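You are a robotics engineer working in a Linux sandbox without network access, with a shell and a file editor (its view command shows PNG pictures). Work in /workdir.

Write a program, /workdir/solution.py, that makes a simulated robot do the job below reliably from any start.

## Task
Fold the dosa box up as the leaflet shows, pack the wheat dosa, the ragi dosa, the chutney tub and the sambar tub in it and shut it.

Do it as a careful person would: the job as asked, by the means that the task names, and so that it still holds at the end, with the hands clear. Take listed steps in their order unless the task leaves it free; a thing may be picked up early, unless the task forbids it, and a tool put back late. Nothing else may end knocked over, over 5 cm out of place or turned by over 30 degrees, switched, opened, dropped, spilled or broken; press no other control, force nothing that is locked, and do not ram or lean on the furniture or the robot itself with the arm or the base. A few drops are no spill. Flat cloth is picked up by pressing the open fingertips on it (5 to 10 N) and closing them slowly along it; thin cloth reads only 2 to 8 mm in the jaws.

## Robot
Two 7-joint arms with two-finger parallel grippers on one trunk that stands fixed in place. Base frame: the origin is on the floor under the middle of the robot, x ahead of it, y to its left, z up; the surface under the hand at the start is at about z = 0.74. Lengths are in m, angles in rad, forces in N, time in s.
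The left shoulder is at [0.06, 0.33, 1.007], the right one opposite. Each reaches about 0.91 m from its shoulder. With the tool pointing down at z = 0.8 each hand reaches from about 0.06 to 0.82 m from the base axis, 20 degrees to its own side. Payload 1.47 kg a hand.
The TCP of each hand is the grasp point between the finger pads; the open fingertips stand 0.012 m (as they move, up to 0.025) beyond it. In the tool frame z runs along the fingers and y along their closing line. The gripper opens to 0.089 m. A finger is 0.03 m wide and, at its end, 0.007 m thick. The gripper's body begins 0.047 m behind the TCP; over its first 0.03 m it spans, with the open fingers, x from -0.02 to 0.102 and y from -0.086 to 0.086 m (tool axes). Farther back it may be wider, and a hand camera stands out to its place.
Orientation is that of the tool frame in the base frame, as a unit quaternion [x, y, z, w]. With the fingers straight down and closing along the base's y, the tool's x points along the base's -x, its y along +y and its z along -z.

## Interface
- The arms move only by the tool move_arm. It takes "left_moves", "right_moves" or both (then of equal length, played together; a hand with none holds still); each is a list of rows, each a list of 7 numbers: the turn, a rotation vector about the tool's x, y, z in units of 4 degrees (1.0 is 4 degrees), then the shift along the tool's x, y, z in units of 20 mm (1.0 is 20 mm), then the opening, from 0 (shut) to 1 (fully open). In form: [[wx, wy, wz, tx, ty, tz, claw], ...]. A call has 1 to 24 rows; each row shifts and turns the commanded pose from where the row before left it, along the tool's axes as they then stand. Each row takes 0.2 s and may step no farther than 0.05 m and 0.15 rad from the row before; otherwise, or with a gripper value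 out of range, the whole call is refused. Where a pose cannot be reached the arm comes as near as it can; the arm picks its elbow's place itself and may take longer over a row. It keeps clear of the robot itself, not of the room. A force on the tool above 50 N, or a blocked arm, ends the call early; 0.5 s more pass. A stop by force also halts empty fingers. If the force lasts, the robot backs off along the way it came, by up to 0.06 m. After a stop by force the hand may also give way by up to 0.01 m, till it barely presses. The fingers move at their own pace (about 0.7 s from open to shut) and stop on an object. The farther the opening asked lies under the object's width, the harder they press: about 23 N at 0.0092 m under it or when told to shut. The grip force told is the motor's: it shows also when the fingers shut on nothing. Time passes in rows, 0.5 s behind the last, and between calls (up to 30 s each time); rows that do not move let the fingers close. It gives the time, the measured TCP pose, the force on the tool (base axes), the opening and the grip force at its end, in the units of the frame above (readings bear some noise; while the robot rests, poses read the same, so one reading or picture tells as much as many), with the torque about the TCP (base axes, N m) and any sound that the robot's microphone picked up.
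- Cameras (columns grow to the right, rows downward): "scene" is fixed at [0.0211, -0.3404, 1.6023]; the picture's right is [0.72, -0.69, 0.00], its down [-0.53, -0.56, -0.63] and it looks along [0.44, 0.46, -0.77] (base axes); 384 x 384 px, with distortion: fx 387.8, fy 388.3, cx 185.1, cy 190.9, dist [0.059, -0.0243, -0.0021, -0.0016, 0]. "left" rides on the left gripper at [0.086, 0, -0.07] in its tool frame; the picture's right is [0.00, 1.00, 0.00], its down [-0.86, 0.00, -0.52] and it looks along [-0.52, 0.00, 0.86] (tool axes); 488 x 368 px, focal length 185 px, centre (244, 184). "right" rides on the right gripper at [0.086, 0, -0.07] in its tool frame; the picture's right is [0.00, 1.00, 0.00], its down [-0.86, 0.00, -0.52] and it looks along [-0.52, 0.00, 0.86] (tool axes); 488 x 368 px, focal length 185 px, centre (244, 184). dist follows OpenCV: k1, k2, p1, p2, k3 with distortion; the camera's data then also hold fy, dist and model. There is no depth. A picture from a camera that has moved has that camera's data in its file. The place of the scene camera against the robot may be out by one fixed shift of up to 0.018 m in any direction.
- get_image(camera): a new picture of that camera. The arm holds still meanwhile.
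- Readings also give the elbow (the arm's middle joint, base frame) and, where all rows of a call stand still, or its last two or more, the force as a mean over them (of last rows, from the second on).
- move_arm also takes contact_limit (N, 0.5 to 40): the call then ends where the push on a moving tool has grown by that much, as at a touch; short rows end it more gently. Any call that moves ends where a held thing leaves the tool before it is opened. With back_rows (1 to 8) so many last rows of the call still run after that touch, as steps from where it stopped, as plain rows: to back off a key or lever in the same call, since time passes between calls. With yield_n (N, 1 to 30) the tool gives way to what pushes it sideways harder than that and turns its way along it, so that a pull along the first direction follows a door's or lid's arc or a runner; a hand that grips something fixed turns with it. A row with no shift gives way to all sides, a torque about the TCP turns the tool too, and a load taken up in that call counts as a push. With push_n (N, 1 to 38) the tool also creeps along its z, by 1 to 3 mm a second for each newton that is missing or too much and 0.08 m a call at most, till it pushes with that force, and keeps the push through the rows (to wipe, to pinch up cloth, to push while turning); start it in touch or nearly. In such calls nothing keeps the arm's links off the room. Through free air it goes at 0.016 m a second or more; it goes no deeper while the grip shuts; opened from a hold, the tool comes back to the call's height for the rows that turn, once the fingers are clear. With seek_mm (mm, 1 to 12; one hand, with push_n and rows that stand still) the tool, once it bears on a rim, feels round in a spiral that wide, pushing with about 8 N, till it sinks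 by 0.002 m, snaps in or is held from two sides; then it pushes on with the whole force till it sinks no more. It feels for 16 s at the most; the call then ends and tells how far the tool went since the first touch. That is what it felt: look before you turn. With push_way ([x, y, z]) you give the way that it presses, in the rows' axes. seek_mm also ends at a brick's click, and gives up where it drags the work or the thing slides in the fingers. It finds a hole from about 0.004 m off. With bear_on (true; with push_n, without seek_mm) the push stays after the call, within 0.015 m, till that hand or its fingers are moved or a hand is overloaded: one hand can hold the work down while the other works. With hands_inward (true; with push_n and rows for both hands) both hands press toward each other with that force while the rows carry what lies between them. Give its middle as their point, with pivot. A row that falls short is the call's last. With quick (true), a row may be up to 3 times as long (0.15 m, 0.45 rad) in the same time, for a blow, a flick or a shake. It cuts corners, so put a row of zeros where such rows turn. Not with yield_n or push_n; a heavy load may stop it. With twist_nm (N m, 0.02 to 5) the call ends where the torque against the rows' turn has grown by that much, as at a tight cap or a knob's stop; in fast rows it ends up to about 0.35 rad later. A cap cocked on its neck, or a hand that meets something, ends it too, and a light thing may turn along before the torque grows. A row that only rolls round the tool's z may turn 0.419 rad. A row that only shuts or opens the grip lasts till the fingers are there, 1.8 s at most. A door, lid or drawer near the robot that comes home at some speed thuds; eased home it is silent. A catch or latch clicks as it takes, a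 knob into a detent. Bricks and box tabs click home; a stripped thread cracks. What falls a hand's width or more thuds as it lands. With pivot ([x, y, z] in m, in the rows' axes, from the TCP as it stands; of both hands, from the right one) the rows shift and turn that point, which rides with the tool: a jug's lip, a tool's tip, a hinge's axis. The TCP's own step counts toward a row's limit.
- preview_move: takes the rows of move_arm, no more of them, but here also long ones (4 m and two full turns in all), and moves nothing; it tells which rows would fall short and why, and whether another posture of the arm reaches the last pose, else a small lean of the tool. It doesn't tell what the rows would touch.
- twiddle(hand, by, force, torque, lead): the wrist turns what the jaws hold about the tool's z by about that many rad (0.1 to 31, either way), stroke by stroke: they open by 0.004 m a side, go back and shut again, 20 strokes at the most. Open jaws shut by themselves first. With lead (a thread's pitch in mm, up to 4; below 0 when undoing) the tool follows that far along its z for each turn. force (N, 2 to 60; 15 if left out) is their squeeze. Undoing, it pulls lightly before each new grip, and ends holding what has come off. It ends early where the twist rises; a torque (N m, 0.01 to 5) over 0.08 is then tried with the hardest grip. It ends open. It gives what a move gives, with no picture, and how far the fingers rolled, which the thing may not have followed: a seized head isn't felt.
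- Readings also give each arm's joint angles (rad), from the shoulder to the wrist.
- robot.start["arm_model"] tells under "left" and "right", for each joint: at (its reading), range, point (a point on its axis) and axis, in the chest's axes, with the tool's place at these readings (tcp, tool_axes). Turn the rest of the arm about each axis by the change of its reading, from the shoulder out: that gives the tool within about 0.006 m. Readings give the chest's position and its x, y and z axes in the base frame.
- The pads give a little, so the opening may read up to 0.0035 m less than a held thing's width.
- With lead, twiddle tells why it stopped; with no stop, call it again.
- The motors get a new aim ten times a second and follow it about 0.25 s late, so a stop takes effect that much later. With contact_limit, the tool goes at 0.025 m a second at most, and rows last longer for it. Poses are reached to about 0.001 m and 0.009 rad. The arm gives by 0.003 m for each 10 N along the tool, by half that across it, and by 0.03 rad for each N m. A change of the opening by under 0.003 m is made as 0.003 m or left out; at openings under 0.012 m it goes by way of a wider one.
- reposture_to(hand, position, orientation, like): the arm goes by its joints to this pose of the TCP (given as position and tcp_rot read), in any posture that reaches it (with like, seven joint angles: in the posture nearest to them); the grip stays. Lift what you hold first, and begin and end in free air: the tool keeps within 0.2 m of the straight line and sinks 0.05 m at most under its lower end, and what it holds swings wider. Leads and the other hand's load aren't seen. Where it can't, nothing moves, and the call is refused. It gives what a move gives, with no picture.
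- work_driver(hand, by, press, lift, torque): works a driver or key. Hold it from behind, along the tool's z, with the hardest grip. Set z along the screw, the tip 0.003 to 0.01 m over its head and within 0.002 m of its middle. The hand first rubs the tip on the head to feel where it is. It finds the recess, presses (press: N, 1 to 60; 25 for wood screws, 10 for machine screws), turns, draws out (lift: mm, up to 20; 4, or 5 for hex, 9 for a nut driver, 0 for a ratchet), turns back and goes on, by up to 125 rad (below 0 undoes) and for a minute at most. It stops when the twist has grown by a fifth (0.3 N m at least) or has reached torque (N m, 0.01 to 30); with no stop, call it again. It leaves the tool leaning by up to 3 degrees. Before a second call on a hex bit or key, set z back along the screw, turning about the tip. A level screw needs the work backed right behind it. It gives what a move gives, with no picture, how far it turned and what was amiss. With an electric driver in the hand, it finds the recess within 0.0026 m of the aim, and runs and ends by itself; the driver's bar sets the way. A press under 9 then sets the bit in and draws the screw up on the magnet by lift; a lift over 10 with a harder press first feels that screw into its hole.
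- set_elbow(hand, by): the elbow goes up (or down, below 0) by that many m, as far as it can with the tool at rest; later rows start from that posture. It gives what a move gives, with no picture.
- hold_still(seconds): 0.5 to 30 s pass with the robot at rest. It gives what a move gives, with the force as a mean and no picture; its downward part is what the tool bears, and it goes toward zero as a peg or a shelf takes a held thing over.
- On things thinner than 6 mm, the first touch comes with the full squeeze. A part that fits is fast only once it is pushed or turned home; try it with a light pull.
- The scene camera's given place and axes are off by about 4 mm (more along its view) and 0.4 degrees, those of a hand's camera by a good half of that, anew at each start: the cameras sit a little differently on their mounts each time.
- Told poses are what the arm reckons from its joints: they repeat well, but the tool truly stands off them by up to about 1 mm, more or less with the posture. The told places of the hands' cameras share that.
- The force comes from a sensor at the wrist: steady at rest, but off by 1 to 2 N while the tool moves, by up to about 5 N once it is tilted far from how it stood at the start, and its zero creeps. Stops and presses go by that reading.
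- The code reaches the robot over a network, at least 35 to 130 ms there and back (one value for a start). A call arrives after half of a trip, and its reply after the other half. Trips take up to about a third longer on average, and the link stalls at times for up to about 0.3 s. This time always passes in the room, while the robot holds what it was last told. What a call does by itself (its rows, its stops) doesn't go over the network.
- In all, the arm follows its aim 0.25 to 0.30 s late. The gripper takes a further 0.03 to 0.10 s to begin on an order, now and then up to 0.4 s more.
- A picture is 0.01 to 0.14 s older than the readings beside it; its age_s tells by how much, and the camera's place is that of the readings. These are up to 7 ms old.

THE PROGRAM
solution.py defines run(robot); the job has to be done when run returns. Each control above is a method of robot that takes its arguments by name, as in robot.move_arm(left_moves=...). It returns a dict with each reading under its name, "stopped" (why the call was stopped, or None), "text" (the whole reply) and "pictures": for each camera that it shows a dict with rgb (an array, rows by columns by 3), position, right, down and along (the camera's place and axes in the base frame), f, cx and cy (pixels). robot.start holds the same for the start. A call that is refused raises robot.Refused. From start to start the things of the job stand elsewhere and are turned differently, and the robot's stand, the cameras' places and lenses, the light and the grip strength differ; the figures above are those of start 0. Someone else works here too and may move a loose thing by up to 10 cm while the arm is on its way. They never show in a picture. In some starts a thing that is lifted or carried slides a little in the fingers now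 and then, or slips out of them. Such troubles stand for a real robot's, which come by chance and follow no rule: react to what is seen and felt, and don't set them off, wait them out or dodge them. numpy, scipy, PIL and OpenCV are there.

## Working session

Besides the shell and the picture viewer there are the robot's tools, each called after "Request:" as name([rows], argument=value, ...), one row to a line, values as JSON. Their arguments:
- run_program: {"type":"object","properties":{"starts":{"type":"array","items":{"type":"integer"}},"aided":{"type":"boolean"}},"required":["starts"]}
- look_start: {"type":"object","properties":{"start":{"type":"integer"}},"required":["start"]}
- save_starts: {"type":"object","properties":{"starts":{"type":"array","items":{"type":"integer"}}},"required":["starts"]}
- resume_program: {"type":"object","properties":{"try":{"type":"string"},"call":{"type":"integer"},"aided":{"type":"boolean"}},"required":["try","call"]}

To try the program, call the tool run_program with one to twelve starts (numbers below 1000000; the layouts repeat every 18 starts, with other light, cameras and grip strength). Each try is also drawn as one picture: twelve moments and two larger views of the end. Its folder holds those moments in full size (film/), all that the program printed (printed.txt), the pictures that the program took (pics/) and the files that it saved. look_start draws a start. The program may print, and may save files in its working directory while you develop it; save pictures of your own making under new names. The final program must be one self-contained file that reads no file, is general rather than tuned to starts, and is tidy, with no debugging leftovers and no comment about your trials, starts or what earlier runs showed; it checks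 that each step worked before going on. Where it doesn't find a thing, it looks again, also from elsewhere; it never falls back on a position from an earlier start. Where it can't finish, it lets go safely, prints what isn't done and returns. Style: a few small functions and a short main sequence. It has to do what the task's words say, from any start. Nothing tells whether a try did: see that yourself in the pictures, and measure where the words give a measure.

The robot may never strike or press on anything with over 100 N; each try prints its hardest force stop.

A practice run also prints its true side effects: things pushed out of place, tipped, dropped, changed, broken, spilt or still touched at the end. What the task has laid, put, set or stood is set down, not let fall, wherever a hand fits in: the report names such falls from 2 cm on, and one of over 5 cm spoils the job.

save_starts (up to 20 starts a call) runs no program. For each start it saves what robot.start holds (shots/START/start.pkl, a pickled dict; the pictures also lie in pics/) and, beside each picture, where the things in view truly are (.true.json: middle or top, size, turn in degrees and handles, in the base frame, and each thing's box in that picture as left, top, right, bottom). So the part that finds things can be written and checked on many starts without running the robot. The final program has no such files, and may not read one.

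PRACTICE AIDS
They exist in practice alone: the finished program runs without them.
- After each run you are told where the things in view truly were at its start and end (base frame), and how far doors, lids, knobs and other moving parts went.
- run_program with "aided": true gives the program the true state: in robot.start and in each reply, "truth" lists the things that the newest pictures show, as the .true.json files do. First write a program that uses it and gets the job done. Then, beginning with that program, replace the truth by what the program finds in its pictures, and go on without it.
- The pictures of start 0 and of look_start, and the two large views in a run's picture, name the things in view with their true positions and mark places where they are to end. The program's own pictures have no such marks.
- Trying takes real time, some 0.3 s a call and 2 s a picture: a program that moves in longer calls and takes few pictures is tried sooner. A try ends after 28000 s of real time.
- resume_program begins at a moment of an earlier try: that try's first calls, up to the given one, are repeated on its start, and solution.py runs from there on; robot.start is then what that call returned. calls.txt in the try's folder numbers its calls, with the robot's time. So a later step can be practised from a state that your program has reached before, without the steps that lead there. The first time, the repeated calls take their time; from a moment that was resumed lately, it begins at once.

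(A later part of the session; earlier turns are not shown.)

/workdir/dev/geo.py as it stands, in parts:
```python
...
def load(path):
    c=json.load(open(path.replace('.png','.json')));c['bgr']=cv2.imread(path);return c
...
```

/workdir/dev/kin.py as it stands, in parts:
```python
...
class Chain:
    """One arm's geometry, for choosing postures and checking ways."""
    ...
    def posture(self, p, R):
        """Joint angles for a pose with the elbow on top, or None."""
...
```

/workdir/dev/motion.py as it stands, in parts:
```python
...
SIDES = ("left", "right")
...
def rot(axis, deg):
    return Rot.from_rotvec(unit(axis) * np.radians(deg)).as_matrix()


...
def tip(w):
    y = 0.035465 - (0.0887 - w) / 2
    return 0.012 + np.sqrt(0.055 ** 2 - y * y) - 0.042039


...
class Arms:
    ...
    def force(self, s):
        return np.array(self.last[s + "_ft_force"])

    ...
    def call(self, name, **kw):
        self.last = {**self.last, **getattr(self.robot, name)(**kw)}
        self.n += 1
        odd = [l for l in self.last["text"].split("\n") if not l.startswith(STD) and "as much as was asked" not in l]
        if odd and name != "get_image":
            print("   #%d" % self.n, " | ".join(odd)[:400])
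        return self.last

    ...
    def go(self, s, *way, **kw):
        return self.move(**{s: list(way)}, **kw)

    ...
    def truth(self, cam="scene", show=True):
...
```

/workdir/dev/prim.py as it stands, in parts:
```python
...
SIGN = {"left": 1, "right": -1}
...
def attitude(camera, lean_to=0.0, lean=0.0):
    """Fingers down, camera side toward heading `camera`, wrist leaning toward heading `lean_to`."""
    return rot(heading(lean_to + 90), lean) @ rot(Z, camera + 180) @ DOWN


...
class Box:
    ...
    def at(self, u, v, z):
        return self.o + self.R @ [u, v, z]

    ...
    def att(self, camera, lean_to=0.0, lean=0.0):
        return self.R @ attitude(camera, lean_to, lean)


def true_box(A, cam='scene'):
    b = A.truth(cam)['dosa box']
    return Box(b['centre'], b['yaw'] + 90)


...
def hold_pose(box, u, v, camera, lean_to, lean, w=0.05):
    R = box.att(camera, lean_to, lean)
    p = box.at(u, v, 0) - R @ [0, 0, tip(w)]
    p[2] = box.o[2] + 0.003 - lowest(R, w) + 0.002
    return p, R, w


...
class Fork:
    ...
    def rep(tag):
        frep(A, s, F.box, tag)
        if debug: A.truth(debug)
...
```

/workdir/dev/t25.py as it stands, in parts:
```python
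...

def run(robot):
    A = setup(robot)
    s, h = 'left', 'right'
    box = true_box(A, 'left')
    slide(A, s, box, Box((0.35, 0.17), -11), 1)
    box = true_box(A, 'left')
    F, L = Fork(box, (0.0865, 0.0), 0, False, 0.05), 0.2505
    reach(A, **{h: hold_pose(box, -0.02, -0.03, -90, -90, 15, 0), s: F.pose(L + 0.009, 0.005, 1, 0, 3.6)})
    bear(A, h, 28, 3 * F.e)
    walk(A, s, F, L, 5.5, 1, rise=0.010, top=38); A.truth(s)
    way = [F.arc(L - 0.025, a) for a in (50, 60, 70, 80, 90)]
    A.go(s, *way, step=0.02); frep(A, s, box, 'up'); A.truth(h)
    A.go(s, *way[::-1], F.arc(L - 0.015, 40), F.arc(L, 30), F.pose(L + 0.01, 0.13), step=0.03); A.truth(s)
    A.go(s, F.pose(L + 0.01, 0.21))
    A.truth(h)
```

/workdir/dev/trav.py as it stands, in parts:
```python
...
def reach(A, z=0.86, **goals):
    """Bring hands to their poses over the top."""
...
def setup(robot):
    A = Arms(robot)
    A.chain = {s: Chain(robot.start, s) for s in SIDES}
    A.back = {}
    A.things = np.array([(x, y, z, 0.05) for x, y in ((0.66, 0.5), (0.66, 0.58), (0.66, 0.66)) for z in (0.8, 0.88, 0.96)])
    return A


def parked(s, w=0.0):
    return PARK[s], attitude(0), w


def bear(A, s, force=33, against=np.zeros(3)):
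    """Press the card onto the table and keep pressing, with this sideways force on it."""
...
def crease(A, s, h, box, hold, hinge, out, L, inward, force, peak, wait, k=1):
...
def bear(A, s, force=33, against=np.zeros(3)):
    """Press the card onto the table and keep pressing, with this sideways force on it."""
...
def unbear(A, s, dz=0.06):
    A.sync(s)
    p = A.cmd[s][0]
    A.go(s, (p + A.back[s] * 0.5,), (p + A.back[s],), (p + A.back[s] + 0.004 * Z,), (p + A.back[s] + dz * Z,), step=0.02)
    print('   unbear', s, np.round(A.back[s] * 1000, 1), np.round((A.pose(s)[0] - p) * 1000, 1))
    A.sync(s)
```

Request:
resume_program(try="028_start0", call=158, aided=true)

```text
start 0: the program ran to its end; ended at 284 s after 28 calls; force stops 0; side effects: dosa box is still touched; picture: runs/037_start0/film.png
truly, at the start (base frame, m): dosa box middle [0.447, 0.21, 0.741], turned -105.0 degrees; wheat dosa middle [0.412, -0.051, 0.765], turned -161.0 degrees; dosa box inside top [0.448, 0.209, 0.743], turned -105.0 degrees; ragi dosa middle [0.431, -0.118, 0.765], turned -166.0 degrees; chutney tub middle [0.501, -0.195, 0.767], turned -164.0 degrees; sambar tub middle [0.414, -0.221, 0.767], turned -164.0 degrees; dosa box left back ear middle [0.586, 0.302, 0.741], turned to 0.0 degrees (shut 90.0, open 0.0); dosa box back wall middle [0.554, 0.181, 0.741], turned to -0.0 degrees (shut 90.0, open 0.0); dosa box left lid wing middle [0.688, 0.264, 0.741], turned to 0.0 degrees (shut 90.0, open 0.0); dosa box lid middle [0.656, 0.154, 0.741], turned to 0.0 degrees (shut 90.0, open 0.0); dosa box left side middle [0.479, 0.331, 0.741], turned to 0.0 degrees (shut 90.0, open 0.0); parts board middle [0.438, -0.141, 0.745], turned -164.0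 degrees; dosa box right back ear middle [0.521, 0.06, 0.741], turned to 0.0 degrees (shut 90.0, open 0.0); dosa box lid flap middle [0.753, 0.127, 0.741], turned to 0.0 degrees (shut 90.0, open 0.0); dosa box right lid wing middle [0.629, 0.041, 0.741], turned to 0.0 degrees (shut 90.0, open 0.0); dosa box right side middle [0.414, 0.088, 0.741], turned to 0.0 degrees (shut 90.0, open 0.0)
truly, at the end (base frame, m): dosa box middle [0.352, 0.17, 0.741], turned -100.0 degrees; wheat dosa middle [0.412, -0.051, 0.765], turned -161.0 degrees; dosa box inside top [0.354, 0.169, 0.743], turned -100.0 degrees; ragi dosa middle [0.431, -0.118, 0.765], turned -166.0 degrees; chutney tub middle [0.501, -0.195, 0.767], turned -164.0 degrees; sambar tub middle [0.414, -0.221, 0.767], turned -164.0 degrees; dosa box right side middle [0.334, 0.07, 0.766], turned to 89.6 degrees (shut 90.0, open 0.0); dosa box inner wall middle [0.273, 0.184, 0.766], turned to 87.8 degrees (shut 90.0, open 0.0); dosa box wall top middle [0.27, 0.185, 0.789], turned to 91.4 degrees (shut 90.0, open 0.0); dosa box front wall middle [0.266, 0.185, 0.766], turned to 89.4 degrees (shut 90.0, open 0.0); dosa box right back ear middle [0.423, 0.081, 0.766], turned to 85.1 degrees (shut 90.0, open 0.0); dosa box back wall middle [0.461, 0.15, 0.742], turned to 0.4 degrees (shut 90.0, open 0.0); dosa box left side middle [0.37, 0.27, 0.766], turned to 90.0 degrees (shut 90.0, open 0.0); dosa box left back ear middle [0.451, 0.228, 0.765], turned to 82.0 degrees (shut 90.0, open 0.0); dosa box lid flap middle [0.656, 0.115, 0.796], turned to 1.2 degrees (shut 90.0, open 0.0); dosa box lid middle [0.561, 0.132, 0.766], turned to 16.5 degrees (shut 90.0, open 0.0)
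truly, parts that move: dosa box left back ear turns from 90 (shut) to 0 (open) degrees: 0 at the start, 0 to 82 on the way, 82 at the end; dosa box back wall turns from 90 (shut) to 0 (open) degrees: -0 at the start, -0 to 18.2 on the way, 0.4 at the end; dosa box left lid wing turns from 90 (shut) to 0 (open) degrees: 0 at the start, 0 to 0 on the way, 0 at the end; dosa box lid turns from 90 (shut) to 0 (open) degrees: 0 at the start, 0 to 22.1 on the way, 16.5 at the end; dosa box left side turns from 90 (shut) to 0 (open) degrees: 0 at the start, 0 to 90.1 on the way, 90 at the end; dosa box right back ear turns from 90 (shut) to 0 (open) degrees: 0 at the start, 0 to 85.2 on the way, 85.1 at the end; dosa box lid flap turns from 90 (shut) to 0 (open) degrees: 0 at the start, 0 to 2.3 on the way, 1.2 at the end; dosa box right lid wing turns from 90 (shut) to 0 (open) degrees: 0 at the start, -0.5 to 0 on the way, -0.5 at the end
   truth ([0.497, 0.186, 0.741], -104.0, 0) fw=89 iw=88 lbe=82 ls=90 rbe=85 rs=90 wt=91
   reach lr t=243
   truth ([0.352, 0.17, 0.742], -100.0, 0) fw=89 iw=88 lbe=82 lfe=90 ls=90 rbe=85 rs=90 wt=91
   reach rl t=259
   bear right [-1.5  0.1 29. ] [-0.9 -1.  -2.4]
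#18 edge l [354.4   1.3   3. ] [ 6.3 -0.3  0.2] w 49.6 other [-1.3 -0.  28.9] 
#19 rolled l [353.8   1.6   8.5] [4.8 0.3 0.3] w 49.9 other [-1.7 -0.2 29.5] 
#20 passed l [353.4  -0.4   8.7] [5.6 0.8 0.2] w 49.6 other [-1.7 -0.2 28.9] 
#21 ridden l [302.   -0.4 145.4] [ 0.3 -0.2 -0.5] w 49.9 other [-1.4 -0.1 28.9] 
   truth ([0.352, 0.17, 0.741], -100.0, 0) bw=18 fw=89 iw=88 lbe=82 ls=90 l=22 lf=2 rbe=85 rs=90 wt=91
#23 up l [103.4  -0.6 226.9] [-0.7  0.2  0.3] w 49.9 other [-1.4 -0.  29.1] 
   truth ([0.352, 0.17, 0.741], -100.0, 0) fw=89 iw=88 lbe=82 ls=90 l=16 rbe=85 rs=90 wt=91
   truth ([0.352, 0.17, 0.741], -100.0, 0) fw=89 iw=88 lbe=82 ls=90 l=16 lf=1 rbe=85 rs=90 wt=91
   truth ([0.352, 0.17, 0.741], -100.0, 0) fw=89 iw=88 lbe=82 ls=90 l=16 lf=1 rbe=85 rs=90 wt=91
```

```bash
cd /workdir
python - <<'EOF'
s=open('/workdir/dev/t25.py').read()
w=s[:s.index('def run(robot)')]
open('/workdir/dev/trav.py','a').write(w)
EOF
cat > dev/t26.py <<'EOF'

def tipped(box, deg, w, out=0.0):
    R = box.att(0, 180, 42)
    p = box.at(0.02, 0.1015, 0.018) - R[:, 2] * (tip(0) + out)
    H, T = box.at(0.0865, 0, 0.0015), rot(box.R[:, 1], deg)
    return H + T @ (p - H), T @ R, w


def run(robot):
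    A = setup(robot)
    s, h = 'left', 'right'
    box = true_box(A, 'left')
    reach(A, **{s: tipped(box, 0, 0.035), h: parked(h)})
    A.go(s, (None, None, 0.0015)); A.rep(s, 'pinch')
    box = Box((0.35, 0.17), -11)
    A.go(s, tipped(box, 0, 0.0015), (), step=0.015); A.rep(s, 'moved'); A.truth(s)
    for degs in ((8, 16, 24), (32, 40, 48, 56), (64, 72, 80, 86)):
        A.go(s, *[tipped(box, d, 0.0015) for d in degs], ()); A.rep(s, 'tip %d' % degs[-1]); print(A.last['left_ft_torque']); A.truth(s)
    A.call('hold_still', seconds=3)
    A.go(s, *[tipped(box, d, 0.0015) for d in (78, 70, 62, 54, 46, 38, 30)], ()); A.rep(s, 'down'); A.truth(s)
    reach(A, **{h: hold_pose(box, 0.2, -0.05, -90, -110, 20, 0)})
    bear(A, h, 33, 4 * box.R[:, 0])
    A.go(s, (None, None, 0.035))
    A.go(s, tipped(box, 30, 0.035, 0.06)); A.truth(s)
    crease(A, s, h, box, None, (0.297, 0.02), 0, 0.04, False, 9, 112, 0)
    crease(A, s, h, box, None, (0.2275, 0.0965), 90, 0.0395, True, 8, 152, 5)
    reach(A, **{s: hold_pose(box, 0.2275, 0.045, 90, 90, 15, 0)})
    bear(A, s, 33, -4 * box.R[:, 1]); print(A.force(h))
    unbear(A, h); A.truth(h)
    crease(A, h, s, box, None, (0.2275, -0.0965), -90, 0.0395, True, 8, 152, 5)
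    A.go(h, (A.cmd[h][0] + [0, -0.08, 0.05],))
    unbear(A, s, 0.004)
    p, R, _ = A.cmd[s]
    H = box.at(0.0865, 0, 0.0015)
    A.go(s, *[(H + rot(box.R[:, 1], -d) @ (p + R[:, 2] * tip(0) - H) - R[:, 2] * tip(0),) for d in (10, 20, 30, 40, 50)], step=0.01)
    A.go(s, (A.cmd[s][0] + 0.08 * Z - 0.04 * box.R[:, 0],))
    A.truth(h)
EOF
cat dev/motion.py dev/prim.py dev/kin.py dev/trav.py dev/t26.py > solution.py
```

```text
(no output)
```

Request:
resume_program(try="028_start0", call=158, aided=true)

```text
start 0: the program ran to its end; ended at 384 s after 82 calls; force stops 0; side effects: none; picture: runs/038_start0/film.png
truly, at the start (base frame, m): dosa box middle [0.447, 0.21, 0.741], turned -105.0 degrees; wheat dosa middle [0.412, -0.051, 0.765], turned -161.0 degrees; dosa box inside top [0.448, 0.209, 0.743], turned -105.0 degrees; ragi dosa middle [0.431, -0.118, 0.765], turned -166.0 degrees; chutney tub middle [0.501, -0.195, 0.767], turned -164.0 degrees; sambar tub middle [0.414, -0.221, 0.767], turned -164.0 degrees; dosa box left back ear middle [0.586, 0.302, 0.741], turned to 0.0 degrees (shut 90.0, open 0.0); dosa box back wall middle [0.554, 0.181, 0.741], turned to -0.0 degrees (shut 90.0, open 0.0); dosa box left lid wing middle [0.688, 0.264, 0.741], turned to 0.0 degrees (shut 90.0, open 0.0); dosa box lid middle [0.656, 0.154, 0.741], turned to 0.0 degrees (shut 90.0, open 0.0); dosa box left side middle [0.479, 0.331, 0.741], turned to 0.0 degrees (shut 90.0, open 0.0); parts board middle [0.438, -0.141, 0.745], turned -164.0 degrees; dosa box right back ear middle [0.521, 0.06, 0.741], turned to 0.0 degrees (shut 90.0, open 0.0); dosa box lid flap middle [0.753, 0.127, 0.741], turned to 0.0 degrees (shut 90.0,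 open 0.0); dosa box right lid wing middle [0.629, 0.041, 0.741], turned to 0.0 degrees (shut 90.0, open 0.0); dosa box right side middle [0.414, 0.088, 0.741], turned to 0.0 degrees (shut 90.0, open 0.0)
truly, at the end (base frame, m): dosa box middle [0.356, 0.171, 0.741], turned -101.0 degrees; wheat dosa middle [0.411, -0.053, 0.765], turned -161.0 degrees; dosa box inside top [0.357, 0.171, 0.743], turned -101.0 degrees; ragi dosa middle [0.431, -0.12, 0.765], turned -166.0 degrees; chutney tub middle [0.5, -0.198, 0.767], turned -164.0 degrees; dosa box right lid wing middle [0.54, 0.017, 0.787], turned to 0.2 degrees (shut 90.0, open 0.0); dosa box left lid wing middle [0.576, 0.227, 0.805], turned to 87.9 degrees (shut 90.0, open 0.0); dosa box left back ear middle [0.455, 0.228, 0.766], turned to 82.4 degrees (shut 90.0, open 0.0); dosa box lid middle [0.56, 0.131, 0.786], turned to -0.9 degrees (shut 90.0, open 0.0); dosa box lid flap middle [0.64, 0.115, 0.833], turned to 54.9 degrees (shut 90.0, open 0.0); dosa box back wall middle [0.463, 0.15, 0.75], turned to 20.7 degrees (shut 90.0, open 0.0); parts board middle [0.437, -0.143, 0.745], turned -164.0 degrees; dosa box right back ear middle [0.425, 0.081, 0.766], turned to 84.8 degrees (shut 90.0, open 0.0); dosa box left side middle [0.375, 0.271, 0.766], turned to 89.9 degrees (shut 90.0, open 0.0); dosa box wall top middle [0.274, 0.188, 0.789], turned to 91.3 degrees (shut 90.0, open 0.0); dosa box right side middle [0.336, 0.072, 0.766], turned to 89.6 degrees (shut 90.0, open 0.0)
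truly, parts that move: dosa box left back ear turns from 90 (shut) to 0 (open) degrees: 0 at the start, 0 to 88.3 on the way, 82.4 at the end; dosa box back wall turns from 90 (shut) to 0 (open) degrees: -0 at the start, -0 to 69 on the way, 20.7 at the end; dosa box left lid wing turns from 90 (shut) to 0 (open) degrees: 0 at the start, 0 to 150.5 on the way, 87.9 at the end; dosa box lid turns from 90 (shut) to 0 (open) degrees: 0 at the start, -0.9 to 3.6 on the way, -0.9 at the end; dosa box left side turns from 90 (shut) to 0 (open) degrees: 0 at the start, 0 to 90.4 on the way, 89.9 at the end; dosa box right back ear turns from 90 (shut) to 0 (open) degrees: 0 at the start, 0 to 88.1 on the way, 84.8 at the end; dosa box lid flap turns from 90 (shut) to 0 (open) degrees: 0 at the start, 0 to 110.7 on the way, 54.9 at the end; dosa box right lid wing turns from 90 (shut) to 0 (open) degrees: 0 at the start, 0 to 0.2 on the way, 0.2 at the end
 #24 left hand out of reach, approached as far as the arm can: row 6 (row 6: joint 5, 7 at its end (1 is at the shoulder); short by 0.004 m and 0.035 rad)
   truth ([0.361, 0.167, 0.77], -101.0, 20) bw=20 fw=89 iw=88 lbe=82 lfe=90 ls=90 rbe=85 wt=91
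   reach ll t=283
#32 edge l [360.4  20.8   3. ] [10.   0.  -0.4] w 49.6 other [-3.2 -1.1 33.6] 
#33 rolled l [359.7  21.4   4.7] [ 8.4  0.1 -1. ] w 49.6 other [-3.5 -1.4 33.9] 
#34 passed l [359.7  19.8   5. ] [10.5 -1.  -1.7] w 49.9 other [-3.4 -0.8 33.4] 
#35 ridden l [345.7  20.4  25.9] [ 4.5 -0.6 -0.4] w 49.6 other [-3.2 -0.8 33.2] 
   truth ([0.361, 0.167, 0.771], -101.0, 20) bw=20 lbe=82 ls=90 lf=55 rbe=85 rs=90
   reach l t=304
#44 edge l [226.7 152.1   0.6] [-0.3  7.7 -0.4] w 49.6 other [-3.1 -0.7 33.5] 
#45 rolled l [226.6 151.7   2.7] [-0.2  7.9 -1.2] w 49.6 other [-3.1 -0.8 33.3] 
#46 passed l [228.3 151.9   3. ] [-1.6  7.3  0.5] w 49.6 other [-3.  -0.8 33.4] 
#47 ridden l [227.6 138.9  24.5] [-0.5  5.9 -0.7] w 49.9 other [-3.1 -0.8 33.4] 
   truth ([0.361, 0.167, 0.771], -101.0, 20) bw=20 lbe=82 llw=88 ls=90 lf=55 rbe=85 rs=90
   reach l t=332
   bear left [-4.3 -2.6 33.9] [-1.7  0.9 -3.2]
   bear left [-0.6  0.6 30.8] [-1.8  0.7 -3.2]
   bear left [-0.4  1.7 32.4] [-1.9  0.7 -3.3]
   bear left [ 0.6  2.  31.9] [-1.9  0.7 -3.3]
[-2.   0.6 32.3]
   unbear right [ 2.   3.3 11.2] [-3.1 -4.  43.9]
   truth ([0.361, 0.167, 0.771], -101.0, 20) bw=20 lbe=82 llw=88 ls=90 lf=55 rbe=85 rs=90
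   reach r t=348
#66 edge r [ 226.6 -145.5    8.9] [ 0.1 -0.1 -0.2] w 49.9 other [-0.6  2.1 33.4] 
#67 edge r [ 226.4 -135.4    9.5] [ 0.1  0.  -0.4] w 49.9 other [-0.9  2.3 33.4] 
#68 edge r [ 225.7 -125.4    9. ] [ 0.3 -0.  -0.6] w 49.9 other [-1.   2.2 33.5] 
#69 edge r [ 225.  -115.5    8.8] [ 0.2 -0.3 -0.3] w 49.9 other [-0.7  2.  32.9] 
#70 edge r [ 224.3 -106.5    9. ] [ 0.1 -0.3 -0.3] w 49.9 other [-0.6  2.  33.3] 
#71 rolled r [223.1 -86.2  11.2] [ 0.3 -1.1 -1.1] w 49.9 other [-0.8  1.9 33.4] 
#72 passed r [220.2 -81.   10.1] [-1.9 -4.3 -3.4] w 49.9 other [ 0.2  3.7 33.4] 
#73 ridden r [220.9 -78.8  15.6] [ -1.3 -10.6 -19.5] w 49.9 other [ 0.2  6.2 33.6] 
   #74 stopped in row 11 (right hand): the arm was blocked (hand on the other arm); the commanded pose is now the measured one
   truth ([0.362, 0.17, 0.772], -101.0, 20) bw=20 lbe=82 llw=88 ls=90 lf=55 rbe=85 rs=90 wt=91
   unbear left [ 7.4  2.9 11.2] [0.5 0.1 0.4]
   truth ([0.356, 0.171, 0.741], -101.0, 0) bw=21 lbe=82 llw=88 ls=90 lf=55 rbe=85 rs=90 wt=91
```

```bash
cd /workdir && head -32 runs/038_start0/printed.txt | cut -c1-260
```

```text
   truth ([0.497, 0.186, 0.741], -104.0, 0) fw=89 iw=88 lbe=82 ls=90 rbe=85 rs=90 wt=91
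   reach lr t=243
#6 pinch l p [0.5255 0.2843 0.7764] err [0.3 0.7 0.1] [-0.   0.1  0.3] F [-0.6 -0.2 -0.1] w 0.0028 19.3
#7 moved l p [0.3736 0.2693 0.777 ] err [0.5 0.4 0.7] [ 0.3  0.3 -0. ] F [0.3 1.4 4.4] w 0.0031 20.0
   truth ([0.352, 0.17, 0.742], -100.0, 0) fw=89 iw=88 lbe=82 ls=90 rbe=85 rs=90 wt=91
#9 tip 24 l p [0.3945 0.2638 0.8086] err [ 0.6 -1.1  1.6] [0.1 0.7 0.3] F [-1.1  0.5  3.4] w 0.0028 19.4
[-0.1, -0.45, 0.02]
   truth ([0.359, 0.167, 0.776], -101.0, 21) bw=17 fw=89 iw=88 lbe=82 ls=90 l=4 rbe=85 rs=90 wt=91
#11 tip 56 l p [0.4373 0.2554 0.8312] err [ 0.3 -1.1  1.5] [0.1 0.5 0.2] F [ 0.  -0.2  3.2] w 0.0028 20.7
[-0.18, -0.35, 0.03]
   truth ([0.387, 0.162, 0.811], -102.0, 52) bw=50 fw=89 iw=88 lbe=86 ls=90 l=2 rbe=87 rs=90 wt=91
   #13 left hand out of reach, approached as far as the arm can: row 3 (row 3: joint 6, 7 at its end (1 is at the shoulder); short by 0.005 m and 0.052 rad)
#13 tip 86 l p [0.4669 0.2494 0.8314] err [0. 0. 0.] [0. 0. 0.] F [-2.2  0.   4.5] w 0.0028 20.1
[0.05, -0.1, 0.0]
   truth ([0.411, 0.157, 0.822], -101.0, 69) bw=69 fw=89 iw=88 lbe=88 ls=90 rbe=88 rs=90 wt=91
   #16 left hand out of reach, approached as far as the arm can: row 1 (row 1: joint 6, 7 at its end (1 is at the shoulder); short by 0.004 m and 0.017 rad)
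#16 down l p [0.467  0.2495 0.8314] err [0. 0. 0.] [0. 0. 0.] F [-2.5 -0.2  5.8] w 0.0028 20.2
   truth ([0.411, 0.157, 0.822], -101.0, 69) bw=69 fw=89 iw=88 lbe=88 ls=90 rbe=88 rs=90 wt=91
   reach r t=264
   bear right [ 1.   1.8 31. ] [-1.9 -1.5 -3.4]
   bear right [-3.5 -0.7 34.5] [-1.7 -1.4 -3.4]
   #24 left hand out of reach, approached as far as the arm can: row 6 (row 6: joint 5, 7 at its end (1 is at the shoulder); short by 0.004 m and 0.035 rad)
   truth ([0.361, 0.167, 0.77], -101.0, 20) bw=20 fw=89 iw=88 lbe=82 lfe=90 ls=90 rbe=85 wt=91
   reach ll t=283
#32 edge l [360.4  20.8   3. ] [10.   0.  -0.4] w 49.6 other [-3.2 -1.1 33.6] 
#33 rolled l [359.7  21.4   4.7] [ 8.4  0.1 -1. ] w 49.6 other [-3.5 -1.4 33.9] 
#34 passed l [359.7  19.8   5. ] [10.5 -1.  -1.7] w 49.9 other [-3.4 -0.8 33.4] 
#35 ridden l [345.7  20.4  25.9] [ 4.5 -0.6 -0.4] w 49.6 other [-3.2 -0.8 33.2] 
   truth ([0.361, 0.167, 0.771], -101.0, 20) bw=20 lbe=82 ls=90 lf=55 rbe=85 rs=90
   reach l t=304
#44 edge l [226.7 152.1   0.6] [-0.3  7.7 -0.4] w 49.6 other [-3.1 -0.7 33.5] 
#45 rolled l [226.6 151.7   2.7] [-0.2  7.9 -1.2] w 49.6 other [-3.1 -0.8 33.3] 
```

View /workdir/runs/038_start0/film.png

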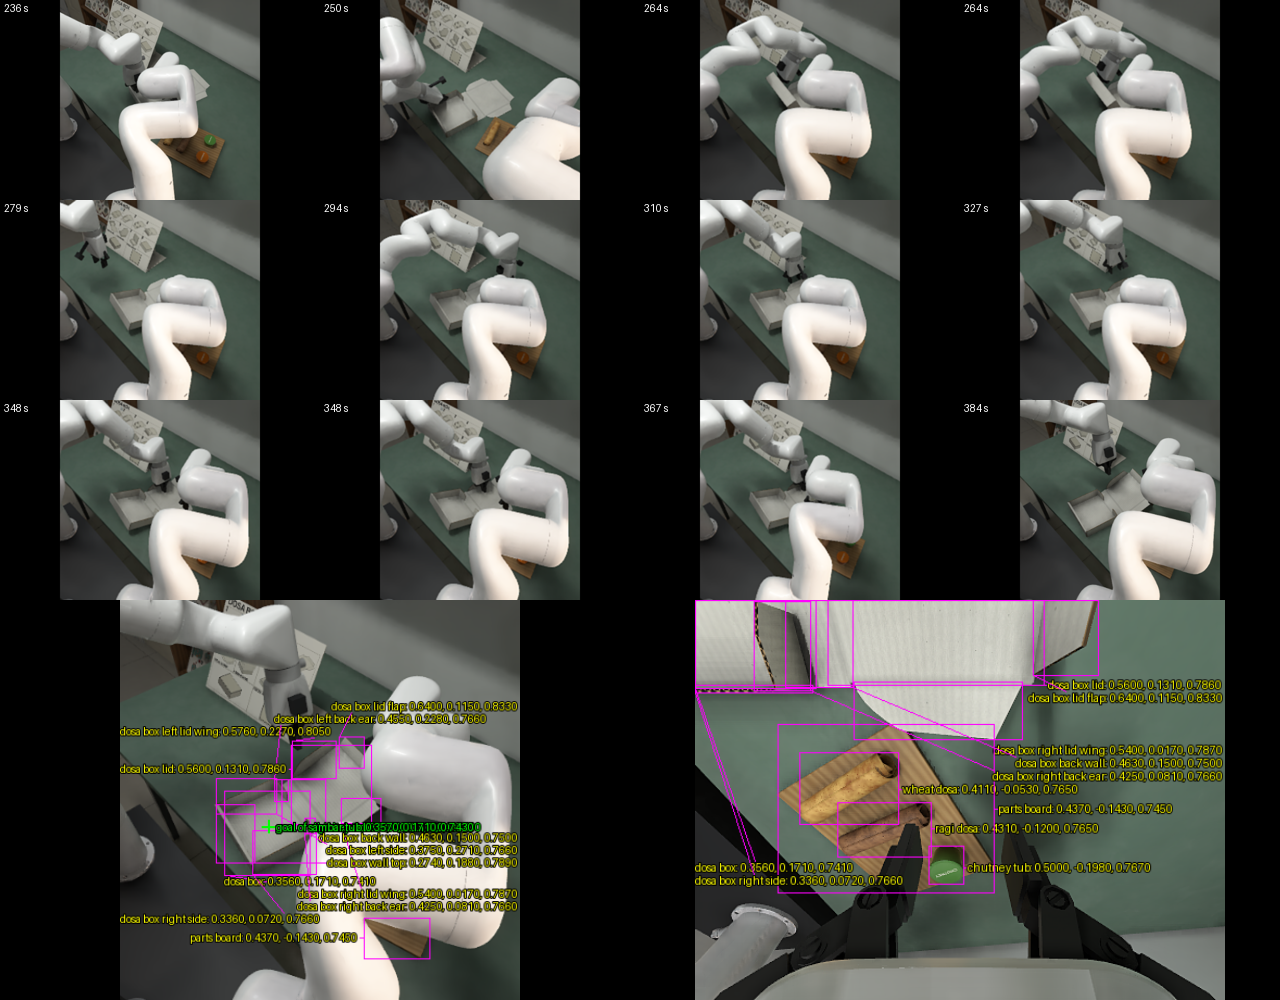

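```bash
cd /workdir && cat > /tmp/k.py <<'EOF'
import pickle
exec(open('/workdir/dev/motion.py').read()+open('/workdir/dev/prim.py').read()+open('/workdir/dev/kin.py').read()+open('/workdir/dev/trav.py').read())
st=pickle.load(open('/workdir/shots/0/start.pkl','rb'))
C={s:Chain(st,s) for s in SIDES}
for s in SIDES: print(C[s].range.T)
def tipped(box, deg, g, rel):
    R = box.att(0, 180, rel)
    p = box.at(0.02, g*0.1015, 0.018) - R[:, 2] * (tip(0))
    H, T = box.at(0.0865, 0, 0.0015), rot(box.R[:, 1], deg)
    return H + T @ (p - H), T @ R
box=Box((.35,.18),-8)
for s in SIDES:
  for rel in (42,55):
    for d in (0,45,72,88):
        q=C[s].posture(*tipped(box,d,SIGN[s],rel)); print(s,rel,d,None if q is None else np.round(q,2))
for lean in (20,27,35):
  for cam in (90,-90):
    print(lean,cam,C['left'].posture(box.at(.06,0,.07),box.att(cam,0,lean)))
EOF
python /tmp/k.py
```

```text
[[-3.05433 -2.02458 -3.05433 -0.05236 -3.05433 -1.65806 -3.05433]
 [ 3.05433  2.05949  3.05433  3.15905  3.05433  3.10669  3.05433]]
[[-3.05433 -2.02458 -3.05433 -0.05236 -3.05433 -1.65806 -3.05433]
 [ 3.05433  2.05949  3.05433  3.15905  3.05433  3.10669  3.05433]]
left 42 0 None
left 42 45 [ 0.16 -0.07 -0.    2.57  0.    0.69  0.02]
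left 42 72 [0.15 0.38 0.   1.95 0.01 1.34 0.01]
left 42 88 [0.15 0.71 0.   1.5  0.01 1.73 0.01]
left 55 0 None
left 55 45 [ 0.16 -0.21  0.    2.79 -0.01  0.38  0.03]
left 55 72 [0.15 0.18 0.   2.2  0.   1.06 0.01]
left 55 88 [0.15 0.48 0.   1.8  0.01 1.44 0.01]
right 42 0 [ 1.21  0.41 -0.02  2.21 -1.22  0.76  2.37]
right 42 45 [0.87 0.36 0.   2.   0.06 0.81 0.97]
right 42 72 [0.66 0.67 0.01 1.49 0.37 1.37 0.66]
right 42 88 [0.56 0.99 0.01 1.03 0.48 1.75 0.64]
right 55 0 [ 1.32  0.5  -0.02  2.19 -1.37  0.97  2.58]
right 55 45 [ 0.94  0.3  -0.    2.12 -0.25  0.65  1.28]
right 55 72 [0.74 0.52 0.01 1.71 0.25 1.11 0.75]
right 55 88 [0.62 0.77 0.01 1.35 0.38 1.47 0.64]
20 90 [0.38177075 0.22027738 0.00091485 2.2267844  0.09540111 1.03613054
 1.75073669]
20 -90 [ 0.38167017  0.22048329  0.0009154   2.22657773  0.09536362  1.03613686
 -1.39093073]
27 90 [0.36682464 0.31148354 0.00130905 2.10689823 0.11055259 1.18602308
 1.73332656]
27 -90 [ 0.36673379  0.31169417  0.00130918  2.10669413  0.11051059  1.18602274
 -1.40833176]
35 90 [0.35150462 0.42254695 0.00172792 1.9665777  0.12389947 1.35418691
 1.71992219]
35 -90 [ 0.35142327  0.42275997  0.0017282   1.96637782  0.12385406  1.35418028
 -1.42172859]
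```

```bash
cd /workdir
cat > dev/t27.py <<'EOF'

def tipped(box, deg, w, out=0.0):
    R = box.att(0, 180, 45)
    p = box.at(0.02, -0.1015, 0.018) - R[:, 2] * (tip(0) + out)
    H, T = box.at(0.0865, 0, 0.0015), rot(box.R[:, 1], deg)
    return H + T @ (p - H), T @ R, w


def pack(A, box, T, name, u, v, soft):
    s = 'right'
    it = T[name]
    cam = box.yaw + 180 + ((it['yaw'] - box.yaw + 90) % 180 - 90 if soft else 0)
    p = np.r_[it['centre'][:2], 0.7503 + 0.004 + tip(0.033 if soft else 0.05)]
    w0 = 0.052 if soft else 0.07
    reach(A, 0.85, **{s: (p, attitude(cam), w0), 'left': parked('left')} if name == 'wheat dosa' else {s: (p, attitude(cam), w0)})
    for w in np.arange(0.0365 if soft else 0.0535, 0.02, -0.0031):
        A.go(s, (None, None, w), ())
        if A.last['right_gripper_force'] > (2.5 if soft else 6):
            break
    A.go(s, (p + 0.06 * Z,), (), (), step=0.02, carrying=True); print(name, 'ask %.1f' % (w * 1000), 'lifted', A.last['right_grip_width'], A.last['right_gripper_force'], A.force(s))
    q = box.at(u, v, 0.003 + p[2] - 0.7503)
    A.go(s, (np.r_[q[:2], p[2] + 0.06], box.att(180)), (q + 0.01 * Z,), step=0.025, carrying=True)
    A.go(s, (q,), (), step=0.004, carrying=True); print('set', A.force(s))
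    A.go(s, (None, None, w + 0.012))
    A.go(s, (q + 0.08 * Z,))


def run(robot):
    A = setup(robot)
    s, h = 'right', 'left'
    box = true_box(A, 'left')
    reach(A, **{s: tipped(box, 0, 0.035), h: parked(h)})
    A.go(s, (None, None, 0.0015)); A.rep(s, 'pinch')
    box = Box((0.35, 0.185), -6)
    A.go(s, tipped(box, 0, 0.0015), (), step=0.015); A.rep(s, 'moved')
    A.go(s, *[tipped(box, d, 0.0015) for d in np.linspace(0, 88, 13)[1:]], ()); A.rep(s, 'tip'); print(A.last['right_joint angles'], A.last['right_elbow']); A.truth(s)
    A.call('hold_still', seconds=3)
    A.go(s, *[tipped(box, d, 0.0015) for d in np.linspace(88, 36, 8)[1:]], ()); A.rep(s, 'down'); A.truth(s)
    reach(A, **{h: hold_pose(box, 0.2275, 0.045, 90, 90, 15, 0)})
    bear(A, h, 33, -4 * box.R[:, 1])
    A.go(s, (None, None, 0.035))
    A.go(s, tipped(box, 36, 0.035, 0.06)); A.truth(s)
    crease(A, s, h, box, None, (0.2275, -0.0965), -90, 0.0395, True, 8, 154, 5)
    reach(A, **{s: hold_pose(box, 0.2, -0.045, -90, -110, 20, 0)})
    bear(A, s, 33, 4 * box.R[:, 0])
    unbear(A, h)
    s, h = h, s
    crease(A, s, h, box, None, (0.2275, 0.0965), 90, 0.0395, True, 8, 154, 5)
    crease(A, s, h, box, None, (0.297, 0.02), 0, 0.04, False, 9, 120, 0)
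    reach(A, **{s: parked(s)})
    unbear(A, h, 0.004)
    p, R, _ = A.cmd[h]
    H = box.at(0.0865, 0, 0.0015)
    A.go(h, *[(H + rot(box.R[:, 1], -d) @ (p + R[:, 2] * tip(0) - H) - R[:, 2] * tip(0),) for d in (10, 20, 30, 40, 50)], step=0.01)
    A.go(h, (A.cmd[h][0] + 0.08 * Z - 0.04 * box.R[:, 0],))
    T = A.truth('right'); T.update(A.truth('scene'))
    box = Box(T['dosa box']['centre'], T['dosa box']['yaw'] + 90)
    pack(A, box, T, 'wheat dosa', 0.008, 0.055, True)
    pack(A, box, T, 'ragi dosa', 0.008, 0.006, True)
    pack(A, box, T, 'chutney tub', 0.04, -0.052, False)
    pack(A, box, T, 'sambar tub', -0.025, -0.052, False)
    A.truth('right')
EOF
cat dev/motion.py dev/prim.py dev/kin.py dev/trav.py dev/t27.py > solution.py
```

```text
(no output)
```

Request:
resume_program(try="028_start0", call=158, aided=true)

```text
start 0: the program ran to its end; ended at 459 s after 122 calls; force stops 0; side effects: none; picture: runs/039_start0/film.png
truly, at the start (base frame, m): dosa box middle [0.447, 0.21, 0.741], turned -105.0 degrees; wheat dosa middle [0.412, -0.051, 0.765], turned -161.0 degrees; dosa box inside top [0.448, 0.209, 0.743], turned -105.0 degrees; ragi dosa middle [0.431, -0.118, 0.765], turned -166.0 degrees; chutney tub middle [0.501, -0.195, 0.767], turned -164.0 degrees; sambar tub middle [0.414, -0.221, 0.767], turned -164.0 degrees; dosa box left back ear middle [0.586, 0.302, 0.741], turned to 0.0 degrees (shut 90.0, open 0.0); dosa box back wall middle [0.554, 0.181, 0.741], turned to -0.0 degrees (shut 90.0, open 0.0); dosa box left lid wing middle [0.688, 0.264, 0.741], turned to 0.0 degrees (shut 90.0, open 0.0); dosa box lid middle [0.656, 0.154, 0.741], turned to 0.0 degrees (shut 90.0, open 0.0); dosa box left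 side middle [0.479, 0.331, 0.741], turned to 0.0 degrees (shut 90.0, open 0.0); parts board middle [0.438, -0.141, 0.745], turned -164.0 degrees; dosa box right back ear middle [0.521, 0.06, 0.741], turned to 0.0 degrees (shut 90.0, open 0.0); dosa box lid flap middle [0.753, 0.127, 0.741], turned to 0.0 degrees (shut 90.0, open 0.0); dosa box right lid wing middle [0.629, 0.041, 0.741], turned to 0.0 degrees (shut 90.0, open 0.0); dosa box right side middle [0.414, 0.088, 0.741], turned to 0.0 degrees (shut 90.0, open 0.0)
truly, at the end (base frame, m): dosa box middle [0.374, 0.288, 0.741], turned -108.0 degrees; wheat dosa middle [0.379, 0.246, 0.758], turned 174.0 degrees; dosa box inside top [0.375, 0.287, 0.743], turned -108.0 degrees; ragi dosa middle [0.33, 0.009, 0.755], turned 169.0 degrees; chutney tub middle [0.397, 0.125, 0.757], turned -164.0 degrees; sambar tub middle [0.335, 0.133, 0.757], turned -164.0 degrees; dosa box right side middle [0.343, 0.192, 0.766], turned to 91.6 degrees (shut 90.0, open 0.0); dosa box right back ear middle [0.431, 0.192, 0.765], turned to 87.6 degrees (shut 90.0, open 0.0); dosa box left side middle [0.405, 0.385, 0.766], turned to 89.3 degrees (shut 90.0, open 0.0); dosa box right lid wing middle [0.523, 0.137, 0.829], turned to 85.9 degrees (shut 90.0, open 0.0); dosa box wall top middle [0.294, 0.313, 0.789], turned to 91.3 degrees (shut 90.0, open 0.0); dosa box inner wall middle [0.298, 0.312, 0.766], turned to 87.8 degrees (shut 90.0, open 0.0); dosa box front wall middle [0.291, 0.314, 0.766], turned to 89.4 degrees (shut 90.0, open 0.0); dosa box back wall middle [0.475, 0.255, 0.755], turned to 33.2 degrees (shut 90.0, open 0.0); dosa box left back ear middle [0.478, 0.333, 0.766], turned to 84.2 degrees (shut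 90.0, open 0.0); dosa box lid middle [0.56, 0.228, 0.811], turned to -0.8 degrees (shut 90.0, open 0.0)
truly, parts that move: dosa box left back ear turns from 90 (shut) to 0 (open) degrees: 0 at the start, 0 to 89.2 on the way, 84.2 at the end; dosa box back wall turns from 90 (shut) to 0 (open) degrees: -0 at the start, -0.1 to 85.4 on the way, 33.2 at the end; dosa box left lid wing turns from 90 (shut) to 0 (open) degrees: 0 at the start, 0 to 88.7 on the way, 88.7 at the end; dosa box lid turns from 90 (shut) to 0 (open) degrees: 0 at the start, -0.8 to 1 on the way, -0.8 at the end; dosa box left side turns from 90 (shut) to 0 (open) degrees: 0 at the start, 0 to 90 on the way, 89.3 at the end; dosa box right back ear turns from 90 (shut) to 0 (open) degrees: 0 at the start, 0 to 89.3 on the way, 87.6 at the end; dosa box lid flap turns from 90 (shut) to 0 (open) degrees: 0 at the start, 0 to 118.5 on the way, 59.6 at the end; dosa box right lid wing turns from 90 (shut) to 0 (open) degrees: 0 at the start, 0 to 147.2 on the way, 85.9 at the end
 fw=89 iw=88 lbe=84 rfe=90 rs=90 wt=91
   reach r t=275
#28 edge r [ 230.1 -153.1   -0.1] [-1.2 -7.1  2.6] w 49.9 other [ 0.3  3.2 31.8] 
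#29 rolled r [ 229.7 -152.7    2.5] [ 0.  -7.1  1.4] w 49.6 other [-0.   3.  31.9] 
#30 passed r [ 228.  -153.3    2.7] [-0.3 -8.2  2.4] w 49.9 other [-0.2  3.4 31.9] 
#31 ridden r [ 228.6 -143.8   22. ] [-0.2 -7.6 -1.2] w 49.6 other [-0.2  2.9 32.1] 
   truth ([0.365, 0.184, 0.788], -96.0, 32) bw=32 lbe=84 ls=89 rbe=85 rlw=86 rs=90 wt=91
   reach r t=304
   bear right [ 1.5  2.9 30. ] [-2.2 -1.6 -3.2]
   bear right [-3.4 -0.4 33.6] [-2.  -1.5 -3.3]
   unbear left [ 7.2  4.  11.2] [-2.   1.5 47.7]
   reach l t=317
#47 edge l [227.1 153.5   0.3] [-1.3  6.4  1.1] w 50.5 other [-4.  -1.6 34.4] 
#48 rolled l [226.8 153.    2.6] [-0.4  7.8 -1.3] w 49.9 other [-4.  -1.6 34.7] 
#49 passed l [228.5 152.9   3. ] [-1.4  7.8 -0.1] w 49.9 other [-4.1 -1.7 34.5] 
#50 ridden l [228.  141.1  24.7] [-0.9  6.4 -0.5] w 50.5 other [-4.2 -1.5 34.3] 
   truth ([0.365, 0.184, 0.788], -96.0, 32) bw=32 fw=89 lbe=84 llw=89 ls=89 rbe=85 rlw=86 rs=90 wt=91
   reach l t=344
#60 edge l [356.2  20.3   2.4] [ 7.7 -0.3 -0.2] w 49.9 other [-3.9 -1.6 34.7] 
#61 rolled l [355.3  20.6   4.8] [ 9.1 -0.3 -1.6] w 49.9 other [-4.1 -1.4 34.6] 
#62 passed l [355.4  18.9   5. ] [ 8.6  0.3 -0.7] w 49.9 other [-3.9 -1.2 34.3] 
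#63 ridden l [341.8  19.6  26.1] [ 4.2 -0.6 -0.7] w 49.9 other [-4.2 -1.8 34.3] 
   truth ([0.365, 0.183, 0.788], -96.0, 32) bw=32 fw=89 lbe=84 llw=89 ls=89 lf=60 rbe=85 rlw=86 rs=90 wt=91
   reach l t=364
   unbear right [ 1.6  2.9 11.2] [0.5 0.  0.2]
   truth ([0.363, 0.182, 0.787], -96.0, 32) bw=32 fw=89 iw=88 lbe=84 ls=89 rbe=85 rlw=86 rs=90 wt=91
   truth ([0.363, 0.182, 0.787], -96.0, 32) bw=32 fw=89 iw=88 lbe=84 llw=89 ls=89 rbe=85 rlw=86 rs=90 wt=91
   reach rl t=381
wheat dosa ask 30.3 lifted 0.0319 4.1 [ 0.  -0.1 -0.8]
set [-0.3 -0.4  2.6]
   reach r t=397
ragi dosa ask 30.3 lifted 0.0319 3.9 [ 0.   0.1 -1. ]
   #94 stopped in row 16 (right hand): the held thing left the tool; the commanded pose is now the measured one
set [ 0.7 -1.7  9.4]
   #97 stopped in row 2 (right hand): the held thing left the tool; the commanded pose is now the measured one
   reach r t=424
chutney tub ask 44.2 lifted 0.0487 9.3 [ 0.   0.2 -0.6]
set [ 0.1 -0.1 -0.6]
   reach r t=444
sambar tub ask 47.3 lifted 0.0499 16.8 [ 0.1 -0.1 -0.5]
set [ 0.  -0.1 -0.6]
   truth ([0.374, 0.288, 0.741], -108.0, 0) bw=33 fw=89 iw=88 lbe=84 ls=89 rbe=88 rlw=86 rs=92 wt=91
```

```bash
cd /workdir && awk '$2>352 && $2<372' runs/039_start0/calls.txt | head -20; head -8 runs/039_start0/printed.txt | cut -c1-200
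```

```text
220 353.5 s move_arm
221 355.9 s move_arm
222 358.1 s move_arm
223 360.3 s move_arm
224 360.4 s get_image
225 361.8 s move_arm
226 364.3 s reposture_to
227 365.1 s move_arm
228 366.5 s move_arm
229 369.9 s move_arm
230 371.1 s move_arm
231 371.2 s get_image
232 371.3 s get_image
   truth ([0.497, 0.186, 0.741], -104.0, 0) fw=89 iw=88 lbe=82 ls=90 rbe=85 rs=90 wt=91
   reach lr t=243
#6 pinch r p [0.4755 0.0871 0.7754] err [ 0.3  0.3 -0. ] [0.1 0.1 0.3] F [-0.2 -2.2  0.3] w 0.0031 19.6
#7 moved r p [0.3421 0.0843 0.7754] err [-0.1  0.5 -0. ] [0.  0.2 0.3] F [-0.8 -2.1  0.4] w 0.0028 20.0
#8 tip r p [0.4563 0.0724 0.8278] err [0.4 0.6 1.2] [ 0.3  0.6 -0.2] F [2.2 1.1 2.1] w 0.0028 19.7
[0.384, 1.018, 0.394, 1.033, 0.176, 1.672, 0.766] [0.3071, -0.2082, 1.1202]
   truth ([0.433, 0.177, 0.829], -96.0, 86) bw=85 fw=89 iw=88 lbe=89 ls=89 rbe=89 rs=90 wt=91
#11 down r p [0.3772 0.0805 0.8174] err [-0.6  0.5 -0.8] [0.1 0.1 0.1] F [-0.2 -0.6 -0.9] w 0.0028 19.5
```

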